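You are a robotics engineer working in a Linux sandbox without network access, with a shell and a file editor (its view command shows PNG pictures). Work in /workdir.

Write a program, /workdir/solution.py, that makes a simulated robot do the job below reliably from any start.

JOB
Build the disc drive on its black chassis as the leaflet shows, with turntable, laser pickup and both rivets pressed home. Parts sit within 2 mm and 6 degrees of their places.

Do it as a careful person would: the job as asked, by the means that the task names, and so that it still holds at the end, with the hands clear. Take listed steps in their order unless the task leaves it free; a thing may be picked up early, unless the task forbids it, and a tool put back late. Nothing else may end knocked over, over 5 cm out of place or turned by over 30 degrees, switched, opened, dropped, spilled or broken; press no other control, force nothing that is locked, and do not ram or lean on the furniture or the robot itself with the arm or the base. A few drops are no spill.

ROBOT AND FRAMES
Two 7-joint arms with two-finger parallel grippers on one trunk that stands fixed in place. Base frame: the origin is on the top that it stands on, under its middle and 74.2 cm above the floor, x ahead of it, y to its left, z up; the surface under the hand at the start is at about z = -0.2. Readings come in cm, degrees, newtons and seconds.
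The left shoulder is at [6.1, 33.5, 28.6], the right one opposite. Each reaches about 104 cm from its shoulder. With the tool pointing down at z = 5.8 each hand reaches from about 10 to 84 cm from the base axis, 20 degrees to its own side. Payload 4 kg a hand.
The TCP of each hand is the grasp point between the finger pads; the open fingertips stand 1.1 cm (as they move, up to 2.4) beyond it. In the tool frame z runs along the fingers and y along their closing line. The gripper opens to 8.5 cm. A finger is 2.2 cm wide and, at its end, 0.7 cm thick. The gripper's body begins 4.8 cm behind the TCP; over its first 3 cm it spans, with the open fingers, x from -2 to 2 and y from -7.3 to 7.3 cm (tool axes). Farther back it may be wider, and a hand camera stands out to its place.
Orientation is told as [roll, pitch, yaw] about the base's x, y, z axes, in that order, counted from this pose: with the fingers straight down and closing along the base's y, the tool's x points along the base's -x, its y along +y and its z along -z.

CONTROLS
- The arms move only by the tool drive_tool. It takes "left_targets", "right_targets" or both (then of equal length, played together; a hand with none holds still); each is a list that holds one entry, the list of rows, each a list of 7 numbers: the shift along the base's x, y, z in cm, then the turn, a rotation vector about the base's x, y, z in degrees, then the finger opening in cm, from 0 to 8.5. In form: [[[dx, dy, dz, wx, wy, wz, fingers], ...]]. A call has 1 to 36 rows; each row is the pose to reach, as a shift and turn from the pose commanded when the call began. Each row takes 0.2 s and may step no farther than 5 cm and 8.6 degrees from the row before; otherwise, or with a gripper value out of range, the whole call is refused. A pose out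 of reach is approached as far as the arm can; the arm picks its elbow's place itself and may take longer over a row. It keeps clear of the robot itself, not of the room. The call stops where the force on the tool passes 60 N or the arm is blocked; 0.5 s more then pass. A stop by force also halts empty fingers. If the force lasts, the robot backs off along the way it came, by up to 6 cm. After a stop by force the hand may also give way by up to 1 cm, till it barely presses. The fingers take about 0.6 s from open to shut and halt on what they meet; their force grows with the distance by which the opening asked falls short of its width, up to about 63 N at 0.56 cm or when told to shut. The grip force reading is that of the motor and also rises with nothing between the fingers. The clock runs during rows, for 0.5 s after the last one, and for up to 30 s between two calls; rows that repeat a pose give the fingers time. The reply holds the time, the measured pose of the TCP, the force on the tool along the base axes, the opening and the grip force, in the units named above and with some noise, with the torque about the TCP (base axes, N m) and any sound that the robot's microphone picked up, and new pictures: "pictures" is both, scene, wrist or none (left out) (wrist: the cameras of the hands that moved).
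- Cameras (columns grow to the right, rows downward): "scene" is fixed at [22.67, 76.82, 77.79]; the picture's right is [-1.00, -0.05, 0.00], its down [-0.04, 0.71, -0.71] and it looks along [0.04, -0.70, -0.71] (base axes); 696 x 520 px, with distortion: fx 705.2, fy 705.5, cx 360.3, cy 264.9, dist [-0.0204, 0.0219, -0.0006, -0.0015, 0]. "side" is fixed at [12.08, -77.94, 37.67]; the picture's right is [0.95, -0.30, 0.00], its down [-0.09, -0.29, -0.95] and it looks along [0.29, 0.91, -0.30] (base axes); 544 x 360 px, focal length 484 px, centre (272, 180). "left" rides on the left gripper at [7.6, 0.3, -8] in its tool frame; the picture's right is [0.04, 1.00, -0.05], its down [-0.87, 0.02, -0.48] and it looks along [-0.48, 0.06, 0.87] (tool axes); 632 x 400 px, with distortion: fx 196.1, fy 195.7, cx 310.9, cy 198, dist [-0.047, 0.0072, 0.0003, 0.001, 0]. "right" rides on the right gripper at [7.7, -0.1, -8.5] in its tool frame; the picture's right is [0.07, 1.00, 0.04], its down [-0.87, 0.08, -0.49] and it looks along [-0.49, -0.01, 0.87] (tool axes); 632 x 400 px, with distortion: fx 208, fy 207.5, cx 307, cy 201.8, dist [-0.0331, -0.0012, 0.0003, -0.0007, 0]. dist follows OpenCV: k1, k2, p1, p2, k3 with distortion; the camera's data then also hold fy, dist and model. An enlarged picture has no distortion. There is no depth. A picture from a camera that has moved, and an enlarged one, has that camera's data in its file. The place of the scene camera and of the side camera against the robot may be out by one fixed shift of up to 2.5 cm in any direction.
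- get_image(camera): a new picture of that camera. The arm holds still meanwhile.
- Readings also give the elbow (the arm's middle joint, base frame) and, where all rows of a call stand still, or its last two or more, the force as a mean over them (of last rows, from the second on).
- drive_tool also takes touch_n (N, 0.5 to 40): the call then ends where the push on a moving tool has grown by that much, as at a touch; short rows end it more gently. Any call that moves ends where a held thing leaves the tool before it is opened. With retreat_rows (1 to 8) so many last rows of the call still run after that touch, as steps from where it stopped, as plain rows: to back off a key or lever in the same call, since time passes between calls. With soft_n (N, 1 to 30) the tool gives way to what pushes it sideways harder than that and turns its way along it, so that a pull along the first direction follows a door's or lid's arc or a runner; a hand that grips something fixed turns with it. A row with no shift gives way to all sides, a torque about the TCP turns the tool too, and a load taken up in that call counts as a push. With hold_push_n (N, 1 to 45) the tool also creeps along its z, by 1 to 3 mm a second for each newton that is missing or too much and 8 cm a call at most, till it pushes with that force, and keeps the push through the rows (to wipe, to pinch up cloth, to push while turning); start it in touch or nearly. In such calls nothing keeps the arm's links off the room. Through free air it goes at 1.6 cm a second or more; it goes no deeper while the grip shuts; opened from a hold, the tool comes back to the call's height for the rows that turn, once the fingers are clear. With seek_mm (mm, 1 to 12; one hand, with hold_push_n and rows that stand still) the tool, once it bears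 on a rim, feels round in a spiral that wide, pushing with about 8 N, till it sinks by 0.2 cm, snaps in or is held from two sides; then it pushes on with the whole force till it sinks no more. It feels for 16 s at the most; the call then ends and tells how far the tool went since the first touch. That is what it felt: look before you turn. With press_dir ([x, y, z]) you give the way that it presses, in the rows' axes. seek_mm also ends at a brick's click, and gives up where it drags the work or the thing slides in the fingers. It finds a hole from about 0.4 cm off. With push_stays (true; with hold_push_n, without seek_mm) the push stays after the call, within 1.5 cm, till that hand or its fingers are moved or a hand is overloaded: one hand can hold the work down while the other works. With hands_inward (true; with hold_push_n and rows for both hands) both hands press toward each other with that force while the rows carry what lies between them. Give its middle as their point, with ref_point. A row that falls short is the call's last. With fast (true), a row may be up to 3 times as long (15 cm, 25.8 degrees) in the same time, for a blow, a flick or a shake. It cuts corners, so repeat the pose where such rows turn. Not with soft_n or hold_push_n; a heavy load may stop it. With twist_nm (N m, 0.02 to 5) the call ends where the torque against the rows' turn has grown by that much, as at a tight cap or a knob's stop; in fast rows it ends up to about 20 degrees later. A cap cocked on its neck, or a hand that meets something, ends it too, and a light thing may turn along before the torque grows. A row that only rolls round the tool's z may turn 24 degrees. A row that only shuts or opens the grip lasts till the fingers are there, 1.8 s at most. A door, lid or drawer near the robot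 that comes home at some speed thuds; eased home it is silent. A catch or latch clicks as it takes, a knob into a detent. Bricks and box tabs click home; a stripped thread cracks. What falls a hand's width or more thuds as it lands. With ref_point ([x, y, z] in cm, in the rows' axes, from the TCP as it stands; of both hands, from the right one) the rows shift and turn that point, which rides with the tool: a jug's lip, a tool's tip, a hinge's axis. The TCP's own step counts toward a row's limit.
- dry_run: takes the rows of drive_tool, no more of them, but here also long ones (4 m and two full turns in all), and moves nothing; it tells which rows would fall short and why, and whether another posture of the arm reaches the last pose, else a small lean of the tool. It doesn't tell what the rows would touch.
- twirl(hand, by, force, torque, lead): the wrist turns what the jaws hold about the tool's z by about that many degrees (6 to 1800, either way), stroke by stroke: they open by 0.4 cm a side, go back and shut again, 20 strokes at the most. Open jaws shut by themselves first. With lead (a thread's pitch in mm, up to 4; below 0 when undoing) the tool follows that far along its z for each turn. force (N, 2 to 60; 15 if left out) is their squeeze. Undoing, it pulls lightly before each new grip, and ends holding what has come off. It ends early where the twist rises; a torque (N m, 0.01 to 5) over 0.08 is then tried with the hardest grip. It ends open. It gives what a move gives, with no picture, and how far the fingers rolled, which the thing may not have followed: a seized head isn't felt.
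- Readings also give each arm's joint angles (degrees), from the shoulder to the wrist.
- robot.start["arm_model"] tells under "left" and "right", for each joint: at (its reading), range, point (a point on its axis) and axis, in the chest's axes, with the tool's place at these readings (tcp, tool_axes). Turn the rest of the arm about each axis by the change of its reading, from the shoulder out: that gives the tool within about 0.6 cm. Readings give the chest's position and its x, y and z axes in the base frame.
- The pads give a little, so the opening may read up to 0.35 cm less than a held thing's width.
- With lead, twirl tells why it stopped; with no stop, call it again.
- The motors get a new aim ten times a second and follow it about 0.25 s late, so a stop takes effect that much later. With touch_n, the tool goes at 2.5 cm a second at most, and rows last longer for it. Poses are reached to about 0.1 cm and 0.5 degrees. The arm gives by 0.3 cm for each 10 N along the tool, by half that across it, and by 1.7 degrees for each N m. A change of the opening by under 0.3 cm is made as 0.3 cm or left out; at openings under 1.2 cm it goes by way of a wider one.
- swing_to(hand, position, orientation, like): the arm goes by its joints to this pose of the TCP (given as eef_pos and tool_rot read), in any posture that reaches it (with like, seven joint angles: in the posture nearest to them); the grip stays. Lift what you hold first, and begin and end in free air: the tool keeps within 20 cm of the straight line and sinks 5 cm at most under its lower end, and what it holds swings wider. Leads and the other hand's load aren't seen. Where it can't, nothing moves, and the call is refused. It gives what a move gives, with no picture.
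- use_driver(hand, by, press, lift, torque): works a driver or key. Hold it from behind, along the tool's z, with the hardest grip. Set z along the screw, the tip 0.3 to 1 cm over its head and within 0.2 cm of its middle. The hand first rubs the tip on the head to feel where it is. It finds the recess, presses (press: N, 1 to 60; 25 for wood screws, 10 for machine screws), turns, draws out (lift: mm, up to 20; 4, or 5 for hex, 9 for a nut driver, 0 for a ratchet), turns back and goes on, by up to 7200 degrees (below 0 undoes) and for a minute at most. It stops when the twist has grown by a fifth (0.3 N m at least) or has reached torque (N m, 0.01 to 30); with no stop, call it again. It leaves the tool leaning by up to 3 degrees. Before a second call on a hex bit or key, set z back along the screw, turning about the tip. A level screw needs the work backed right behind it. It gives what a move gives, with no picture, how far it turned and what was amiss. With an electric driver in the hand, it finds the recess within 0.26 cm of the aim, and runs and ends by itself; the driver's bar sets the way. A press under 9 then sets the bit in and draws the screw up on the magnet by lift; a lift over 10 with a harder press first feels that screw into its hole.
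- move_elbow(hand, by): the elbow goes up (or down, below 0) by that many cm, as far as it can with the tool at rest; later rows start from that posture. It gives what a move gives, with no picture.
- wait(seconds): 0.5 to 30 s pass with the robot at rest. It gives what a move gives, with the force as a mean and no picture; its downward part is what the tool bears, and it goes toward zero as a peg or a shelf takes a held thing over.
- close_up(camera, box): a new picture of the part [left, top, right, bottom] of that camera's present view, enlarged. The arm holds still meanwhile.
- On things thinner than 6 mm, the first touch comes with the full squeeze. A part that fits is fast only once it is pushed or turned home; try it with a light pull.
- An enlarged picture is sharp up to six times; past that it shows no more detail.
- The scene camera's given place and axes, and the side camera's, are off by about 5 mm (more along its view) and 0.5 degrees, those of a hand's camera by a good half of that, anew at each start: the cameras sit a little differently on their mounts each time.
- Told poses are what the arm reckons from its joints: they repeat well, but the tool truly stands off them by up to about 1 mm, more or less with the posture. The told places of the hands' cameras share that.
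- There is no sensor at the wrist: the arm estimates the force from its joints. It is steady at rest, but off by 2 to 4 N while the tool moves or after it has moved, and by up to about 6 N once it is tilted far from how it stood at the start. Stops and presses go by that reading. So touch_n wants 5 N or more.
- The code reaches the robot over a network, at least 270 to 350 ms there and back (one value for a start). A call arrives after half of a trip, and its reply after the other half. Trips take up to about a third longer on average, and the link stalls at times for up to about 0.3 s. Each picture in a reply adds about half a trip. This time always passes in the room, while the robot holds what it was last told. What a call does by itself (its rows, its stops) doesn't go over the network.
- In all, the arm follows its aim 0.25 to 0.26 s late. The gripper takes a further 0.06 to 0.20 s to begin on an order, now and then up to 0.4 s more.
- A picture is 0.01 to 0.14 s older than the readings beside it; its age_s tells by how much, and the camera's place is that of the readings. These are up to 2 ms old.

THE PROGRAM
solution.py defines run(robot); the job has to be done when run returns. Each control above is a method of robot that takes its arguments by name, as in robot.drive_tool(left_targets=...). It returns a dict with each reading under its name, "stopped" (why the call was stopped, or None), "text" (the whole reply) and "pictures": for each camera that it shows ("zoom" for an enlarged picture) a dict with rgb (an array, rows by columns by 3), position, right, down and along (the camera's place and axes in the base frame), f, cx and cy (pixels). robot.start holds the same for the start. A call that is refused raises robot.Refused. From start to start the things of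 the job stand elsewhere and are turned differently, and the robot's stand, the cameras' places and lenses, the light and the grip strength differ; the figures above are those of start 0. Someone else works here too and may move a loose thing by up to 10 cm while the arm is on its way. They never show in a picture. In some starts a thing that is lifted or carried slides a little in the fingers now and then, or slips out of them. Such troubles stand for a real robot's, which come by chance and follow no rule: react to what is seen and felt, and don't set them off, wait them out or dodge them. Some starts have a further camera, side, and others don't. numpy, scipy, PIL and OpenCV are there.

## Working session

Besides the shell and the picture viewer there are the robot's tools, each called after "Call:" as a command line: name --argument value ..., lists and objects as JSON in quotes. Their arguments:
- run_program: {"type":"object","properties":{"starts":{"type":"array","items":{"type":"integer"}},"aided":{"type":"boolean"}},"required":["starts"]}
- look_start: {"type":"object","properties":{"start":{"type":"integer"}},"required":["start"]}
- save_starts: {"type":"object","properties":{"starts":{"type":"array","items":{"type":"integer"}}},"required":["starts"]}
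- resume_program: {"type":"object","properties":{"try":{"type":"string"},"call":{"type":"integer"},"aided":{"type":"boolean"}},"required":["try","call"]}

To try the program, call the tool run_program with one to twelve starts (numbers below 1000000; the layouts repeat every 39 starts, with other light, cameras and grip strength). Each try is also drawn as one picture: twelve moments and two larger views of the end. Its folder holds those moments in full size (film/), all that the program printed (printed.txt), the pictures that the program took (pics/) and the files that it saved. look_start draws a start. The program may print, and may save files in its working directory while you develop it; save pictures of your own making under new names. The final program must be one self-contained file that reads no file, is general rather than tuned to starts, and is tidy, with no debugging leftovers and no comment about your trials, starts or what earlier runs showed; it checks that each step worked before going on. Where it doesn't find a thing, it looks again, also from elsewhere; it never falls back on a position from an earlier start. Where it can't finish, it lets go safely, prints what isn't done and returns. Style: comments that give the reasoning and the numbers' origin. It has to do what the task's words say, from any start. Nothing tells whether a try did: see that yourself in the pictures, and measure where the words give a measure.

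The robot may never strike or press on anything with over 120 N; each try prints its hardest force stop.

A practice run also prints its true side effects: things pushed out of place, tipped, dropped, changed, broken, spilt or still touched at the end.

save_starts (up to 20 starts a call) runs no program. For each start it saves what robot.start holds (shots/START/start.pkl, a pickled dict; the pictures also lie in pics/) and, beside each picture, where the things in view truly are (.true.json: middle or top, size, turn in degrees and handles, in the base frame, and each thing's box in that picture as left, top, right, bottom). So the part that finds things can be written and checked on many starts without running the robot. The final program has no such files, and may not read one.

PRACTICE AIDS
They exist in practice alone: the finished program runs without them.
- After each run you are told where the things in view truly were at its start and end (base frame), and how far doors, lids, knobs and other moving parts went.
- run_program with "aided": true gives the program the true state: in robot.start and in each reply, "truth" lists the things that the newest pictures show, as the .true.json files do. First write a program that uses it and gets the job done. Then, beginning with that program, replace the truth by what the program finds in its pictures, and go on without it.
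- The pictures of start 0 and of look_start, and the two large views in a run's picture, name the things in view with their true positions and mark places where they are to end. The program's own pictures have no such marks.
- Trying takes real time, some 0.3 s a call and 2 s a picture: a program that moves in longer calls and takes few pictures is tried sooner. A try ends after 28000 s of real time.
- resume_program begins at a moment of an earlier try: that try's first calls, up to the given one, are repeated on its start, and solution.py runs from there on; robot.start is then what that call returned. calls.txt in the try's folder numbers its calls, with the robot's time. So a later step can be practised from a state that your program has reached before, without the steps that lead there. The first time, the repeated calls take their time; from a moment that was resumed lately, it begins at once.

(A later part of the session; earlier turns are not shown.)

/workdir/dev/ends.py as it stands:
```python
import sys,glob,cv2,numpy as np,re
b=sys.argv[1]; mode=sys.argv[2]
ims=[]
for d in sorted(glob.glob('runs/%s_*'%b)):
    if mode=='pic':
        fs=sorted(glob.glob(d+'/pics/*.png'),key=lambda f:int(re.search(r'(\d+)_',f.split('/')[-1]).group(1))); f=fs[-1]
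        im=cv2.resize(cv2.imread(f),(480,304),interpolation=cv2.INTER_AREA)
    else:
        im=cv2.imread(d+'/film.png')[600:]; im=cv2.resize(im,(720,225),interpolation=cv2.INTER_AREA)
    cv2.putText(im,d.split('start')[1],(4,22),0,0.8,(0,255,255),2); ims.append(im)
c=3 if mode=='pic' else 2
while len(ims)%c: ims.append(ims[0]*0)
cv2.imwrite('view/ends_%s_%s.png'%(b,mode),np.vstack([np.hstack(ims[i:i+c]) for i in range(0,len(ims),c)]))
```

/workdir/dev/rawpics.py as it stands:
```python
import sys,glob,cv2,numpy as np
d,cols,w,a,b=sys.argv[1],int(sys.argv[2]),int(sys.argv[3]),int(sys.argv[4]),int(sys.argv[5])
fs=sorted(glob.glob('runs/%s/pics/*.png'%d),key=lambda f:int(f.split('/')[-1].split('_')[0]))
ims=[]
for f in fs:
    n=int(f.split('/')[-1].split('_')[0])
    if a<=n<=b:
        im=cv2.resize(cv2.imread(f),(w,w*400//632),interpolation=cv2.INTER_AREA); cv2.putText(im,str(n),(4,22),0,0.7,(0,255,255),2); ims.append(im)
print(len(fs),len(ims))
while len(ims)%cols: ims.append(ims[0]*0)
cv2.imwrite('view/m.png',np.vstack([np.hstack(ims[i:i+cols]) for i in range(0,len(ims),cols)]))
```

Call:
run_program --starts '[337,338,340,341,342,343,344,345,348,350,351,352]'

```text
start 337: the program ran to its end; ended at 814 s after 435 calls; force stops 0; side effects: none; picture: runs/049_start337/film.png
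truly, at the start (base frame, cm): rubber damper middle [29.6, 31.0, 1.0], turned 30.0 degrees; rubber damper middle [18.0, 0.1, 1.0], turned 157.0 degrees; rubber damper middle [22.5, 30.5, 1.0], turned 99.0 degrees; rubber damper middle [33.0, 28.3, 1.0], turned 119.0 degrees; motor frame middle [37.6, -20.4, 1.2], turned 138.0 degrees; large gear middle [40.1, 27.6, 1.2], turned 55.0 degrees; double gear middle [32.4, 18.7, 1.5], turned -167.0 degrees; belt pulley middle [43.5, 11.8, 1.4], turned 47.0 degrees; clamp bridge middle [20.1, -16.9, 0.8], turned -176.0 degrees; disc clamper middle [14.1, -10.1, 1.3], turned 7.0 degrees; laser pickup middle [15.1, -2.3, 1.0], turned 88.0 degrees; disc turntable middle [24.0, -26.9, 0.9], turned -96.0 degrees; push rivet middle [15.1, 17.3, 0.9], turned 143.0 degrees; push rivet middle [29.0, -17.9, 0.9], turned -48.0 degrees; disc drive leaflet middle [57.6, 2.4, 13.5], turned -91.0 degrees; drive chassis middle [31.1, 3.3, 3.4], turned -92.0 degrees
truly, at the end (base frame, cm): rubber damper middle [29.1, 5.2, 2.3], turned 21.0 degrees; rubber damper middle [33.3, 5.2, 2.3], turned 143.0 degrees; rubber damper middle [28.7, -4.5, 2.3], turned 99.0 degrees; rubber damper middle [33.0, -4.6, 2.3], turned 125.0 degrees; motor frame middle [31.0, 0.3, 4.0], turned -91.0 degrees; large gear middle [27.7, 10.0, 2.5], turned 59.0 degrees; double gear middle [31.0, 11.1, 2.8], turned -173.0 degrees; belt pulley middle [33.8, 9.8, 3.6], turned 24.0 degrees; clamp bridge middle [31.1, 3.3, 6.6], turned -92.0 degrees; disc clamper middle [31.1, 3.2, 6.7], turned 31.0 degrees; laser pickup middle [31.0, -1.4, 4.7], turned -92.0 degrees; disc turntable middle [31.1, 3.3, 4.8], turned -123.0 degrees; push rivet middle [25.6, 3.5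, 6.2], turned 170.0 degrees; push rivet middle [36.6, 3.1, 6.2], turned -107.0 degrees; yellow signal plug middle [38.2, -70.8, -0.2], turned 89.0 degrees; yellow signal plug middle [34.1, -61.2, -0.2], turned 136.0 degrees
The drive is built.

start 338: the program ran to its end; ended at 843 s after 448 calls; force stops 0; side effects: none; picture: runs/049_start338/film.png
truly, at the start (base frame, cm): rubber damper middle [26.3, -18.6, 0.9], turned -91.0 degrees; rubber damper middle [34.2, 4.9, 0.9], turned 177.0 degrees; rubber damper middle [23.9, 3.9, 0.9], turned -108.0 degrees; rubber damper middle [35.8, 10.4, 0.9], turned -118.0 degrees; motor frame middle [41.0, -42.9, 1.1], turned 38.0 degrees; large gear middle [50.8, 12.3, 0.3], turned -67.0 degrees; double gear middle [46.3, -20.3, 1.4], turned 69.0 degrees; belt pulley middle [24.8, -25.2, 1.3], turned -125.0 degrees; clamp bridge middle [26.0, -35.4, 0.8], turned 166.0 degrees; disc clamper middle [47.7, -7.2, 1.2], turned -64.0 degrees; laser pickup middle [18.4, -26.2, 0.5], turned 134.0 degrees; disc turntable middle [34.1, -37.6, 0.9], turned -58.0 degrees; push rivet middle [19.2, -11.0, 0.0], turned 129.0 degrees; push rivet middle [27.8, 3.7, 0.9], turned 173.0 degrees; disc drive leaflet middle [62.6, -19.1, 13.6], turned -95.0 degrees; green signal plug middle [42.2, -61.2, -0.1], turned 105.0 degrees
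truly, at the end (base frame, cm): rubber damper middle [37.8, -15.8, 2.1], turned -39.0 degrees; rubber damper middle [34.0, -15.6, 2.1], turned 120.0 degrees; rubber damper middle [37.3, -24.7, 2.1], turned -139.0 degrees; rubber damper middle [33.5, -24.5, 2.1], turned -118.0 degrees; motor frame middle [35.7, -20.2, 3.6], turned -93.0 degrees; large gear middle [32.9, -11.3, 2.3], turned -61.0 degrees; double gear middle [35.9, -10.3, 2.6], turned 71.0 degrees; belt pulley middle [38.4, -11.6, 3.3], turned -122.0 degrees; clamp bridge middle [35.8, -17.4, 6.0], turned 87.0 degrees; disc clamper middle [35.8, -17.5, 6.1], turned -143.0 degrees; laser pickup middle [35.6, -21.7, 4.3], turned -93.0 degrees; disc turntable middle [35.8, -17.5, 4.3], turned -10.0 degrees; push rivet middle [40.8, -17.7, 5.7], turned 59.0 degrees; push rivet middle [30.8, -17.1, 5.7], turned 170.0 degrees; green signal plug middle [38.0, -65.8, -0.1], turned 136.0 degrees; green signal plug middle [42.2, -61.2, -0.1], turned 105.0 degrees
The drive is built.

start 340: the program ran to its end; ended at 1084 s after 573 calls; force stops 0; side effects: none; picture: runs/049_start340/film.png
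truly, at the start (base frame, cm): rubber damper middle [31.9, 22.3, 0.8], turned 93.0 degrees; rubber damper middle [35.0, 22.4, 0.8], turned 95.0 degrees; rubber damper middle [36.4, 25.7, 0.8], turned 99.0 degrees; rubber damper middle [31.4, 25.9, 0.8], turned 122.0 degrees; motor frame middle [45.9, -20.9, 1.0], turned -100.0 degrees; large gear middle [49.0, 23.1, 1.1], turned 103.0 degrees; double gear middle [49.1, 12.8, 1.3], turned -47.0 degrees; belt pulley middle [29.7, 16.0, 1.2], turned -164.0 degrees; clamp bridge middle [25.6, -20.1, 0.6], turned -177.0 degrees; disc clamper middle [36.2, 17.8, 1.1], turned -139.0 degrees; laser pickup middle [31.6, -21.3, 0.8], turned -126.0 degrees; disc turntable middle [33.4, -29.5, 0.7], turned -124.0 degrees; push rivet middle [19.5, -16.6, 0.2], turned -176.0 degrees; push rivet middle [18.6, 1.4, -0.2], turned 114.0 degrees; drive chassis middle [36.3, -1.5, 3.2], turned -90.0 degrees; teal job board middle [35.2, -1.5, 0.5], turned -90.0 degrees
truly, at the end (base frame, cm): rubber damper middle [34.2, 0.4, 2.0], turned 80.0 degrees; rubber damper middle [38.4, 0.4, 2.0], turned -15.0 degrees; rubber damper middle [38.4, -9.1, 2.0], turned 103.0 degrees; rubber damper middle [34.3, -9.2, 2.0], turned 120.0 degrees; motor frame middle [36.4, -4.4, 3.7], turned -90.0 degrees; large gear middle [32.7, 4.9, 2.3], turned 107.0 degrees; double gear middle [35.9, 6.2, 2.6], turned -55.0 degrees; belt pulley middle [38.6, 4.9, 3.3], turned -157.0 degrees; clamp bridge middle [36.3, -1.5, 6.2], turned -90.0 degrees; disc clamper middle [36.3, -1.4, 6.4], turned -128.0 degrees; laser pickup middle [36.4, -6.1, 4.4], turned -90.0 degrees; disc turntable middle [36.3, -1.5, 4.5], turned -139.0 degrees; push rivet middle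 [30.9, -1.5, 5.9], turned -7.0 degrees; push rivet middle [41.7, -1.5, 5.9], turned 137.0 degrees; yellow signal plug middle [43.0, -67.6, -0.3], turned 93.0 degrees; white signal plug middle [44.5, -65.3, -0.3], turned 94.0 degrees
Trying again: the rear rivet didn't stay in its seat.
Trying again: the front rivet didn't stay in its seat.
Trying again: the front rivet doesn't show between the fingers.
The drive is built.

start 341: the program ran to its end; ended at 872 s after 494 calls; force stops 0; side effects: none; picture: runs/049_start341/film.png
truly, at the start (base frame, cm): rubber damper middle [28.5, -1.8, 1.4], turned -115.0 degrees; rubber damper middle [45.9, 15.5, 0.6], turned 177.0 degrees; rubber damper middle [34.4, 10.9, 1.4], turned 9.0 degrees; rubber damper middle [21.3, 5.0, 1.4], turned 62.0 degrees; motor frame middle [40.8, -35.1, 1.6], turned -10.0 degrees; large gear middle [22.5, -17.8, 1.7], turned 139.0 degrees; double gear middle [46.6, -13.6, 1.9], turned 35.0 degrees; belt pulley middle [22.5, -23.7, 1.8], turned -145.0 degrees; clamp bridge middle [22.4, -33.4, 1.3], turned 180.0 degrees; disc clamper middle [35.3, 5.0, 1.7], turned -134.0 degrees; laser pickup middle [31.3, -43.4, 1.5], turned -17.0 degrees; disc turntable middle [30.8, -32.7, 1.4], turned -72.0 degrees; push rivet middle [43.0, 10.8, 1.4], turned -97.0 degrees; push rivet middle [18.7, -31.9, 0.5], turned -27.0 degrees; disc drive leaflet middle [61.4, -14.2, 13.4], turned -89.0 degrees; drive chassis middle [35.8, -15.5, 3.8], turned -90.0 degrees
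truly, at the end (base frame, cm): rubber damper middle [37.8, -13.7, 2.6], turned -53.0 degrees; rubber damper middle [33.7, -13.7, 2.6], turned 154.0 degrees; rubber damper middle [33.8, -23.0, 2.6], turned 12.0 degrees; rubber damper middle [37.8, -23.0, 2.6], turned 73.0 degrees; motor frame middle [35.8, -18.3, 4.3], turned -90.0 degrees; large gear middle [32.3, -9.3, 2.9], turned 142.0 degrees; double gear middle [35.4, -8.1, 3.1], turned 38.0 degrees; belt pulley middle [38.1, -9.3, 3.9], turned -141.0 degrees; clamp bridge middle [35.8, -15.5, 6.7], turned -90.0 degrees; disc clamper middle [35.7, -15.5, 6.9], turned 158.0 degrees; laser pickup middle [35.8, -19.9, 5.0], turned -90.0 degrees; disc turntable middle [35.8, -15.5, 5.0], turned -129.0 degrees; push rivet middle [41.0, -15.5, 6.4], turned 120.0 degrees; push rivet middle [30.5, -15.5, 6.4], turned 173.0 degrees; green signal plug middle [42.3, -64.2, 0.4], turned 90.0 degrees; green signal plug middle [42.3, -58.4, 0.4], turned 90.0 degrees
Trying again: the belt pulley isn't where it was.
The drive is built.

start 342: the program ran to its end; ended at 1068 s after 541 calls; force stops 0; side effects: none; picture: runs/049_start342/film.png
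truly, at the start (base frame, cm): rubber damper middle [32.2, 27.9, 1.4], turned -180.0 degrees; rubber damper middle [27.4, 19.6, 1.4], turned -16.0 degrees; rubber damper middle [14.5, 32.0, 0.6], turned 12.0 degrees; rubber damper middle [23.8, 31.4, 0.7], turned -174.0 degrees; motor frame middle [42.8, -13.5, 1.6], turned 63.0 degrees; large gear middle [41.3, 34.4, 1.2], turned 27.0 degrees; double gear middle [45.5, -2.4, 1.9], turned 68.0 degrees; belt pulley middle [41.8, 27.3, 1.8], turned 150.0 degrees; clamp bridge middle [27.2, -15.4, 1.3], turned 170.0 degrees; disc clamper middle [25.2, -4.4, 1.7], turned 17.0 degrees; laser pickup middle [19.4, -18.7, 0.6], turned 50.0 degrees; disc turntable middle [33.9, -27.0, 0.5], turned -175.0 degrees; push rivet middle [22.5, 0.3, 1.4], turned 166.0 degrees; push rivet middle [20.9, 15.6, 1.4], turned 142.0 degrees; disc drive leaflet middle [61.8, 6.4, 14.2], turned -84.0 degrees; drive chassis middle [34.5, 3.6, 3.6], turned -84.0 degrees
truly, at the end (base frame, cm): rubber damper middle [32.3, 5.1, 2.6], turned 144.0 degrees; rubber damper middle [36.2, 5.5, 2.6], turned 65.0 degrees; rubber damper middle [33.3, -3.6, 2.6], turned -164.0 degrees; rubber damper middle [37.1, -3.2, 2.6], turned -146.0 degrees; motor frame middle [34.7, 0.9, 4.1], turned -84.0 degrees; large gear middle [30.6, 9.2, 2.8], turned 21.0 degrees; double gear middle [33.4, 10.6, 3.1], turned 73.0 degrees; belt pulley middle [36.0, 9.8, 3.8], turned 160.0 degrees; clamp bridge middle [34.4, 3.6, 6.5], turned 96.0 degrees; disc clamper middle [34.5, 3.6, 6.6], turned -3.0 degrees; laser pickup middle [34.9, -0.6, 4.8], turned -84.0 degrees; disc turntable middle [34.4, 3.6, 4.8], turned 141.0 degrees; push rivet middle [39.4, 4.1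, 6.2], turned -150.0 degrees; push rivet middle [29.5, 3.1, 6.2], turned 149.0 degrees; yellow signal plug middle [43.8, -64.9, 0.5], turned 52.0 degrees; yellow signal lead middle [33.1, -62.7, 0.2]
The drive is built.

start 343: the program ran to its end; ended at 832 s after 454 calls; force stops 0; side effects: none; picture: runs/049_start343/film.png
truly, at the start (base frame, cm): rubber damper middle [30.5, 18.2, 0.6], turned 43.0 degrees; rubber damper middle [23.4, 10.5, 1.5], turned -114.0 degrees; rubber damper middle [34.7, 1.3, 1.5], turned 19.0 degrees; rubber damper middle [18.1, 2.3, 0.6], turned -154.0 degrees; motor frame middle [42.2, -33.9, 1.7], turned 90.0 degrees; large gear middle [40.8, 13.4, 1.7], turned 16.0 degrees; double gear middle [42.0, 4.9, 2.0], turned -57.0 degrees; belt pulley middle [36.1, 5.2, 1.9], turned -122.0 degrees; clamp bridge middle [23.4, -36.0, 1.3], turned 170.0 degrees; disc clamper middle [19.4, -18.0, 1.8], turned 56.0 degrees; laser pickup middle [35.0, -45.7, 1.1], turned -2.0 degrees; disc turntable middle [32.0, -36.1, 1.4], turned -63.0 degrees; push rivet middle [28.9, 5.1, 1.4], turned 174.0 degrees; push rivet middle [21.6, 3.0, 1.4], turned -85.0 degrees; disc drive leaflet middle [61.3, -12.4, 12.6], turned -94.0 degrees; drive chassis middle [35.1, -14.7, 3.8], turned -92.0 degrees
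truly, at the end (base frame, cm): rubber damper middle [33.1, -12.8, 2.7], turned -17.0 degrees; rubber damper middle [37.2, -12.9, 2.7], turned 68.0 degrees; rubber damper middle [36.9, -22.4, 2.7], turned 29.0 degrees; rubber damper middle [32.8, -22.3, 2.7], turned -159.0 degrees; motor frame middle [35.0, -17.6, 4.4], turned -92.0 degrees; large gear middle [31.8, -8.2, 3.0], turned 16.0 degrees; double gear middle [35.0, -7.1, 3.2], turned -44.0 degrees; belt pulley middle [37.7, -8.4, 4.0], turned -141.0 degrees; clamp bridge middle [35.1, -14.7, 6.9], turned 88.0 degrees; disc clamper middle [35.1, -14.6, 7.0], turned 82.0 degrees; laser pickup middle [34.9, -19.2, 5.1], turned -92.0 degrees; disc turntable middle [35.1, -14.7, 5.1], turned -115.0 degrees; push rivet middle [40.4, -14.9, 6.6], turned 117.0 degrees; push rivet middle [29.8, -14.5, 6.6], turned -21.0 degrees; green signal plug middle [38.0, -60.5, 0.4], turned 88.0 degrees; white signal plug middle [35.0, -71.9, 0.4], turned 53.0 degrees
Trying again: the double gear isn't where it was.
The drive is built.

start 344: the program ran to its end; ended at 779 s after 444 calls; force stops 0; side effects: none; picture: runs/049_start344/film.png
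truly, at the start (base frame, cm): rubber damper middle [28.2, 2.7, 0.1], turned 113.0 degrees; rubber damper middle [33.1, -0.2, 1.0], turned 31.0 degrees; rubber damper middle [24.5, -4.2, 1.0], turned 45.0 degrees; rubber damper middle [31.4, -7.9, 1.0], turned -117.0 degrees; motor frame middle [43.8, -46.6, 1.1], turned 53.0 degrees; large gear middle [40.7, -0.3, 1.2], turned 66.0 degrees; double gear middle [34.3, -4.1, 1.4], turned 1.0 degrees; belt pulley middle [43.9, -6.7, 1.3], turned 95.0 degrees; clamp bridge middle [29.8, -45.5, 0.8], turned 180.0 degrees; disc clamper middle [24.2, -28.8, 1.2], turned 160.0 degrees; laser pickup middle [33.9, -53.6, 1.0], turned -117.0 degrees; disc turntable middle [34.6, -43.4, 0.9], turned 136.0 degrees; push rivet middle [36.8, 1.4, 0.9], turned 78.0 degrees; push rivet middle [26.0, -36.4, 0.9], turned 90.0 degrees; green signal plug middle [46.4, -70.1, 0.0], turned 118.0 degrees; green signal plug middle [49.4, -71.2, 0.0], turned 135.0 degrees
truly, at the end (base frame, cm): rubber damper middle [35.1, -24.9, 2.1], turned 15.0 degrees; rubber damper middle [38.9, -24.4, 2.1], turned -52.0 degrees; rubber damper middle [36.1, -33.7, 2.1], turned -21.0 degrees; rubber damper middle [39.9, -33.3, 2.1], turned -57.0 degrees; motor frame middle [37.5, -29.1, 3.7], turned -84.0 degrees; large gear middle [33.3, -20.8, 2.4], turned 66.0 degrees; double gear middle [36.1, -19.3, 2.6], turned 4.0 degrees; belt pulley middle [38.7, -20.2, 3.3], turned 102.0 degrees; clamp bridge middle [37.2, -26.4, 6.0], turned -83.0 degrees; disc clamper middle [37.2, -26.5, 6.2], turned 167.0 degrees; laser pickup middle [37.7, -30.7, 4.4], turned -84.0 degrees; disc turntable middle [37.2, -26.4, 4.4], turned -156.0 degrees; push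 rivet middle [32.2, -27.0, 5.7], turned 77.0 degrees; push rivet middle [42.2, -25.8, 5.7], turned 106.0 degrees; green signal plug middle [46.4, -70.1, 0.0], turned 118.0 degrees; green signal lead middle [36.4, -76.2, -0.4]
The drive is built.

start 345: the program ran to its end; ended at 779 s after 455 calls; force stops 0; side effects: none; picture: runs/049_start345/film.png
truly, at the start (base frame, cm): rubber damper middle [27.2, -0.2, 1.3], turned 138.0 degrees; rubber damper middle [36.0, 15.2, 0.4], turned -56.0 degrees; rubber damper middle [31.6, 0.6, 1.3], turned -172.0 degrees; rubber damper middle [23.0, 7.0, 1.3], turned 10.0 degrees; motor frame middle [41.3, -34.1, 1.5], turned -110.0 degrees; large gear middle [46.3, 12.2, 1.5], turned -117.0 degrees; double gear middle [42.0, 3.9, 1.7], turned -21.0 degrees; belt pulley middle [22.8, -22.7, 1.7], turned -62.0 degrees; clamp bridge middle [23.6, -31.9, 1.1], turned -164.0 degrees; disc clamper middle [36.4, 10.5, 1.6], turned 128.0 degrees; laser pickup middle [24.6, -14.4, 1.3], turned 90.0 degrees; disc turntable middle [35.3, -32.6, 1.2], turned -155.0 degrees; push rivet middle [18.8, 11.1, 0.4], turned -113.0 degrees; push rivet middle [23.6, 1.8, 1.2], turned 73.0 degrees; disc drive leaflet middle [61.6, -13.8, 13.4], turned -89.0 degrees; drive chassis middle [35.6, -14.2, 3.4], turned -89.0 degrees
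truly, at the end (base frame, cm): rubber damper middle [37.4, -12.6, 2.4], turned 165.0 degrees; rubber damper middle [33.7, -12.6, 2.4], turned -102.0 degrees; rubber damper middle [37.5, -21.1, 2.4], turned -176.0 degrees; rubber damper middle [33.8, -21.2, 2.4], turned 5.0 degrees; motor frame middle [35.6, -16.9, 3.9], turned -89.0 degrees; large gear middle [32.3, -8.6, 2.6], turned -120.0 degrees; double gear middle [35.1, -7.4, 2.9], turned -48.0 degrees; belt pulley middle [37.6, -8.5, 3.5], turned -86.0 degrees; clamp bridge middle [35.5, -14.2, 6.2], turned -89.0 degrees; disc clamper middle [35.5, -14.3, 6.3], turned 134.0 degrees; laser pickup middle [35.6, -18.4, 4.6], turned -89.0 degrees; disc turntable middle [35.5, -14.3, 4.6], turned -93.0 degrees; push rivet middle [30.7, -14.3, 5.9], turned 58.0 degrees; push rivet middle [40.4, -14.2, 5.9], turned 128.0 degrees; green signal plug middle [42.9, -62.8, 0.3], turned 96.0 degrees; white signal plug middle [43.4, -69.0, 0.3], turned 124.0 degrees
The drive is built.

start 348: the program ran to its end; ended at 906 s after 487 calls; force stops 0; side effects: none; picture: runs/049_start348/film.png
truly, at the start (base frame, cm): rubber damper middle [30.0, 14.9, 1.2], turned -9.0 degrees; rubber damper middle [20.4, -12.9, 1.2], turned -44.0 degrees; rubber damper middle [25.7, 12.5, 1.2], turned -6.0 degrees; rubber damper middle [20.8, 3.2, 1.2], turned -174.0 degrees; motor frame middle [35.4, -34.8, 1.4], turned -91.0 degrees; large gear middle [49.8, 14.1, 1.1], turned -94.0 degrees; double gear middle [40.1, 0.5, 1.7], turned 141.0 degrees; belt pulley middle [34.2, 7.5, 1.6], turned -126.0 degrees; clamp bridge middle [17.6, -32.9, 1.0], turned 175.0 degrees; disc clamper middle [14.4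, -11.8, 1.1], turned 133.0 degrees; laser pickup middle [24.7, -29.2, 1.2], turned 138.0 degrees; disc turntable middle [17.3, -42.9, 0.2], turned -157.0 degrees; push rivet middle [36.8, 14.0, 1.1], turned -23.0 degrees; push rivet middle [18.6, 11.7, 1.1], turned -109.0 degrees; disc drive leaflet middle [56.7, -19.6, 13.7], turned -96.0 degrees; drive chassis middle [31.4, -13.4, 3.5], turned -96.0 degrees
truly, at the end (base frame, cm): rubber damper middle [29.5, -11.4, 2.4], turned -41.0 degrees; rubber damper middle [33.6, -11.8, 2.4], turned -16.0 degrees; rubber damper middle [28.5, -20.7, 2.4], turned -6.0 degrees; rubber damper middle [32.6, -21.1, 2.4], turned -177.0 degrees; motor frame middle [31.1, -16.2, 4.0], turned -96.0 degrees; large gear middle [28.6, -6.8, 2.6], turned -152.0 degrees; double gear middle [31.8, -5.9, 2.9], turned 111.0 degrees; belt pulley middle [34.3, -7.4, 3.7], turned -141.0 degrees; clamp bridge middle [31.4, -13.4, 6.5], turned 84.0 degrees; disc clamper middle [31.4, -13.4, 6.7], turned 178.0 degrees; laser pickup middle [30.9, -17.8, 4.8], turned -96.0 degrees; disc turntable middle [31.4, -13.4, 4.8], turned 157.0 degrees; push rivet middle [36.6, -13.9, 6.2], turned 86.0 degrees; push rivet middle [26.1, -12.8, 6.2], turned -157.0 degrees; small disc player middle [47.5, -69.9, 3.0], turned -96.0 degrees; green signal plug middle [32.7, -62.5, 0.1], turned 84.0 degrees
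The drive is built.

start 350: the program ran to its end; ended at 822 s after 453 calls; force stops 0; side effects: none; picture: runs/049_start350/film.png
truly, at the start (base frame, cm): rubber damper middle [40.4, 24.4, -0.2], turned -6.0 degrees; rubber damper middle [35.8, 22.1, 0.6], turned 100.0 degrees; rubber damper middle [23.7, 26.8, -0.3], turned -17.0 degrees; rubber damper middle [32.8, 20.4, 0.6], turned -114.0 degrees; motor frame middle [44.1, -24.0, 0.8], turned 64.0 degrees; large gear middle [49.9, 24.1, 0.0], turned 155.0 degrees; double gear middle [44.2, 10.9, 1.1], turned -163.0 degrees; belt pulley middle [40.2, 16.3, 1.0], turned -105.0 degrees; clamp bridge middle [23.7, -23.0, 0.5], turned 171.0 degrees; disc clamper middle [30.7, -21.1, 0.9], turned 32.0 degrees; laser pickup middle [29.9, -30.7, 0.6], turned 35.0 degrees; disc turntable middle [26.4, -8.1, 0.5], turned 29.0 degrees; push rivet middle [33.1, 14.6, 0.5], turned -151.0 degrees; push rivet middle [32.3, 26.9, -0.3], turned -46.0 degrees; disc drive leaflet middle [62.4, -8.3, 12.2], turned -99.0 degrees; drive chassis middle [36.9, -5.1, 2.8], turned -97.0 degrees
truly, at the end (base frame, cm): rubber damper middle [35.1, -3.1, 1.8], turned 92.0 degrees; rubber damper middle [39.0, -3.6, 1.8], turned 127.0 degrees; rubber damper middle [34.1, -12.0, 1.8], turned -15.0 degrees; rubber damper middle [38.0, -12.5, 1.8], turned -108.0 degrees; motor frame middle [36.5, -7.8, 3.3], turned -97.0 degrees; large gear middle [34.3, 1.3, 2.0], turned 158.0 degrees; double gear middle [37.4, 2.1, 2.2], turned -144.0 degrees; belt pulley middle [39.8, 0.6, 3.0], turned -120.0 degrees; clamp bridge middle [36.9, -5.1, 5.7], turned 83.0 degrees; disc clamper middle [36.9, -5.1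, 5.8], turned 64.0 degrees; laser pickup middle [36.4, -9.4, 4.0], turned -97.0 degrees; disc turntable middle [36.9, -5.1, 4.1], turned 8.0 degrees; push rivet middle [41.9, -5.7, 5.4], turned -140.0 degrees; push rivet middle [31.9, -4.5, 5.4], turned -60.0 degrees; small disc player middle [52.2, -61.8, 2.5], turned -97.0 degrees; white signal plug middle [32.9, -66.9, -0.4], turned 80.0 degrees
The drive is built.

start 351: the program ran to its end; ended at 817 s after 445 calls; force stops 0; side effects: none; picture: runs/049_start351/film.png
truly, at the start (base frame, cm): rubber damper middle [20.7, 20.9, 1.5], turned 179.0 degrees; rubber damper middle [25.7, 31.8, 1.5], turned -30.0 degrees; rubber damper middle [18.3, 30.4, 1.5], turned 94.0 degrees; rubber damper middle [27.1, 28.9, 1.5], turned -1.0 degrees; motor frame middle [42.1, -16.7, 1.7], turned 55.0 degrees; large gear middle [41.5, 33.5, 1.8], turned -75.0 degrees; double gear middle [46.0, -2.2, 2.0], turned -60.0 degrees; belt pulley middle [30.7, -13.2, 1.9], turned -170.0 degrees; clamp bridge middle [24.0, -14.7, 1.3], turned -172.0 degrees; disc clamper middle [31.2, 27.2, 1.8], turned 114.0 degrees; laser pickup middle [22.2, 2.5, 1.5], turned -2.0 degrees; disc turntable middle [25.8, -26.9, 1.4], turned -98.0 degrees; push rivet middle [22.9, 27.0, 1.4], turned 33.0 degrees; push rivet middle [16.3, 5.1, 1.4], turned -78.0 degrees; drive chassis middle [33.7, 4.3, 4.0], turned -84.0 degrees; teal job board middle [32.7, 4.1, 1.2], turned -84.0 degrees
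truly, at the end (base frame, cm): rubber damper middle [35.7, 6.4, 2.8], turned -115.0 degrees; rubber damper middle [31.4, 6.0, 2.8], turned -79.0 degrees; rubber damper middle [32.5, -3.8, 2.8], turned 77.0 degrees; rubber damper middle [36.7, -3.4, 2.8], turned 3.0 degrees; motor frame middle [34.1, 1.2, 4.5], turned -84.0 degrees; large gear middle [29.4, 10.5, 3.1], turned -117.0 degrees; double gear middle [32.6, 12.1, 3.3], turned -73.0 degrees; belt pulley middle [35.5, 11.1, 4.1], turned -174.0 degrees; clamp bridge middle [33.8, 4.3, 7.1], turned -84.0 degrees; disc clamper middle [33.8, 4.3, 7.3], turned 92.0 degrees; laser pickup middle [34.3, -0.5, 5.3], turned -84.0 degrees; disc turntable middle [33.8, 4.2, 5.3], turned -97.0 degrees; push rivet middle [28.2, 3.7, 6.8], turned -147.0 degrees; push rivet middle [39.3, 4.8, 6.8], turned -128.0 degrees; yellow signal lead middle [36.0, -69.0, 0.0]; yellow signal plug middle [44.9, -61.5, 0.4], turned 97.0 degrees
The drive is built.

start 352: the program ran to its end; ended at 953 s after 493 calls; force stops 0; side effects: none; picture: runs/049_start352/film.png
truly, at the start (base frame, cm): rubber damper middle [50.5, 14.6, -0.3], turned -47.0 degrees; rubber damper middle [19.7, 22.3, -0.3], turned -6.0 degrees; rubber damper middle [27.0, 10.8, 0.6], turned 13.0 degrees; rubber damper middle [25.5, 18.9, 0.6], turned -8.0 degrees; motor frame middle [37.4, -27.5, 0.8], turned 138.0 degrees; large gear middle [46.6, 16.7, 0.8], turned -18.0 degrees; double gear middle [32.9, 11.5, 1.1], turned -55.0 degrees; belt pulley middle [42.7, 5.7, 1.0], turned 135.0 degrees; clamp bridge middle [22.8, -27.4, 0.5], turned -177.0 degrees; disc clamper middle [19.0, 6.2, 0.5], turned 33.0 degrees;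 laser pickup middle [15.1, -38.4, -0.2], turned 54.0 degrees; disc turntable middle [27.6, -28.2, 0.6], turned 103.0 degrees; push rivet middle [16.3, -20.5, -0.3], turned -141.0 degrees; push rivet middle [37.2, 16.7, 0.6], turned -174.0 degrees; disc drive leaflet middle [59.4, -13.0, 11.5], turned -90.0 degrees; drive chassis middle [33.9, -9.1, 2.8], turned -94.0 degrees
truly, at the end (base frame, cm): rubber damper middle [35.9, -7.6, 1.7], turned 109.0 degrees; rubber damper middle [32.2, -7.3, 1.7], turned -21.0 degrees; rubber damper middle [35.3, -16.3, 1.7], turned 5.0 degrees; rubber damper middle [31.5, -16.0, 1.7], turned -22.0 degrees; motor frame middle [33.7, -11.8, 3.3], turned -94.0 degrees; large gear middle [31.1, -3.1, 2.0], turned -13.0 degrees; double gear middle [34.1, -2.1, 2.2], turned -47.0 degrees; belt pulley middle [36.5, -3.4, 2.9], turned 133.0 degrees; clamp bridge middle [33.9, -9.1, 5.6], turned -94.0 degrees; disc clamper middle [34.0, -9.2, 5.7], turned -107.0 degrees; laser pickup middle [33.6, -13.3, 3.9], turned -94.0 degrees; disc turntable middle [33.9, -9.1, 4.0], turned 107.0 degrees; push rivet middle [38.8, -9.5, 5.3], turned 82.0 degrees; push rivet middle [29.0, -8.8, 5.3], turned 125.0 degrees; small disc player middle [51.5, -66.5, 2.4], turned -94.0 degrees; white signal plug middle [33.9, -70.2, 0.5], turned 54.0 degrees
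Trying again: the rear orange damper isn't where it was.
The drive is built.
```

```bash
cd /workdir; python3 dev/ends.py 049 film; python3 dev/rawpics.py 049_start340 7 240 370 600
```

```text
188 68
```

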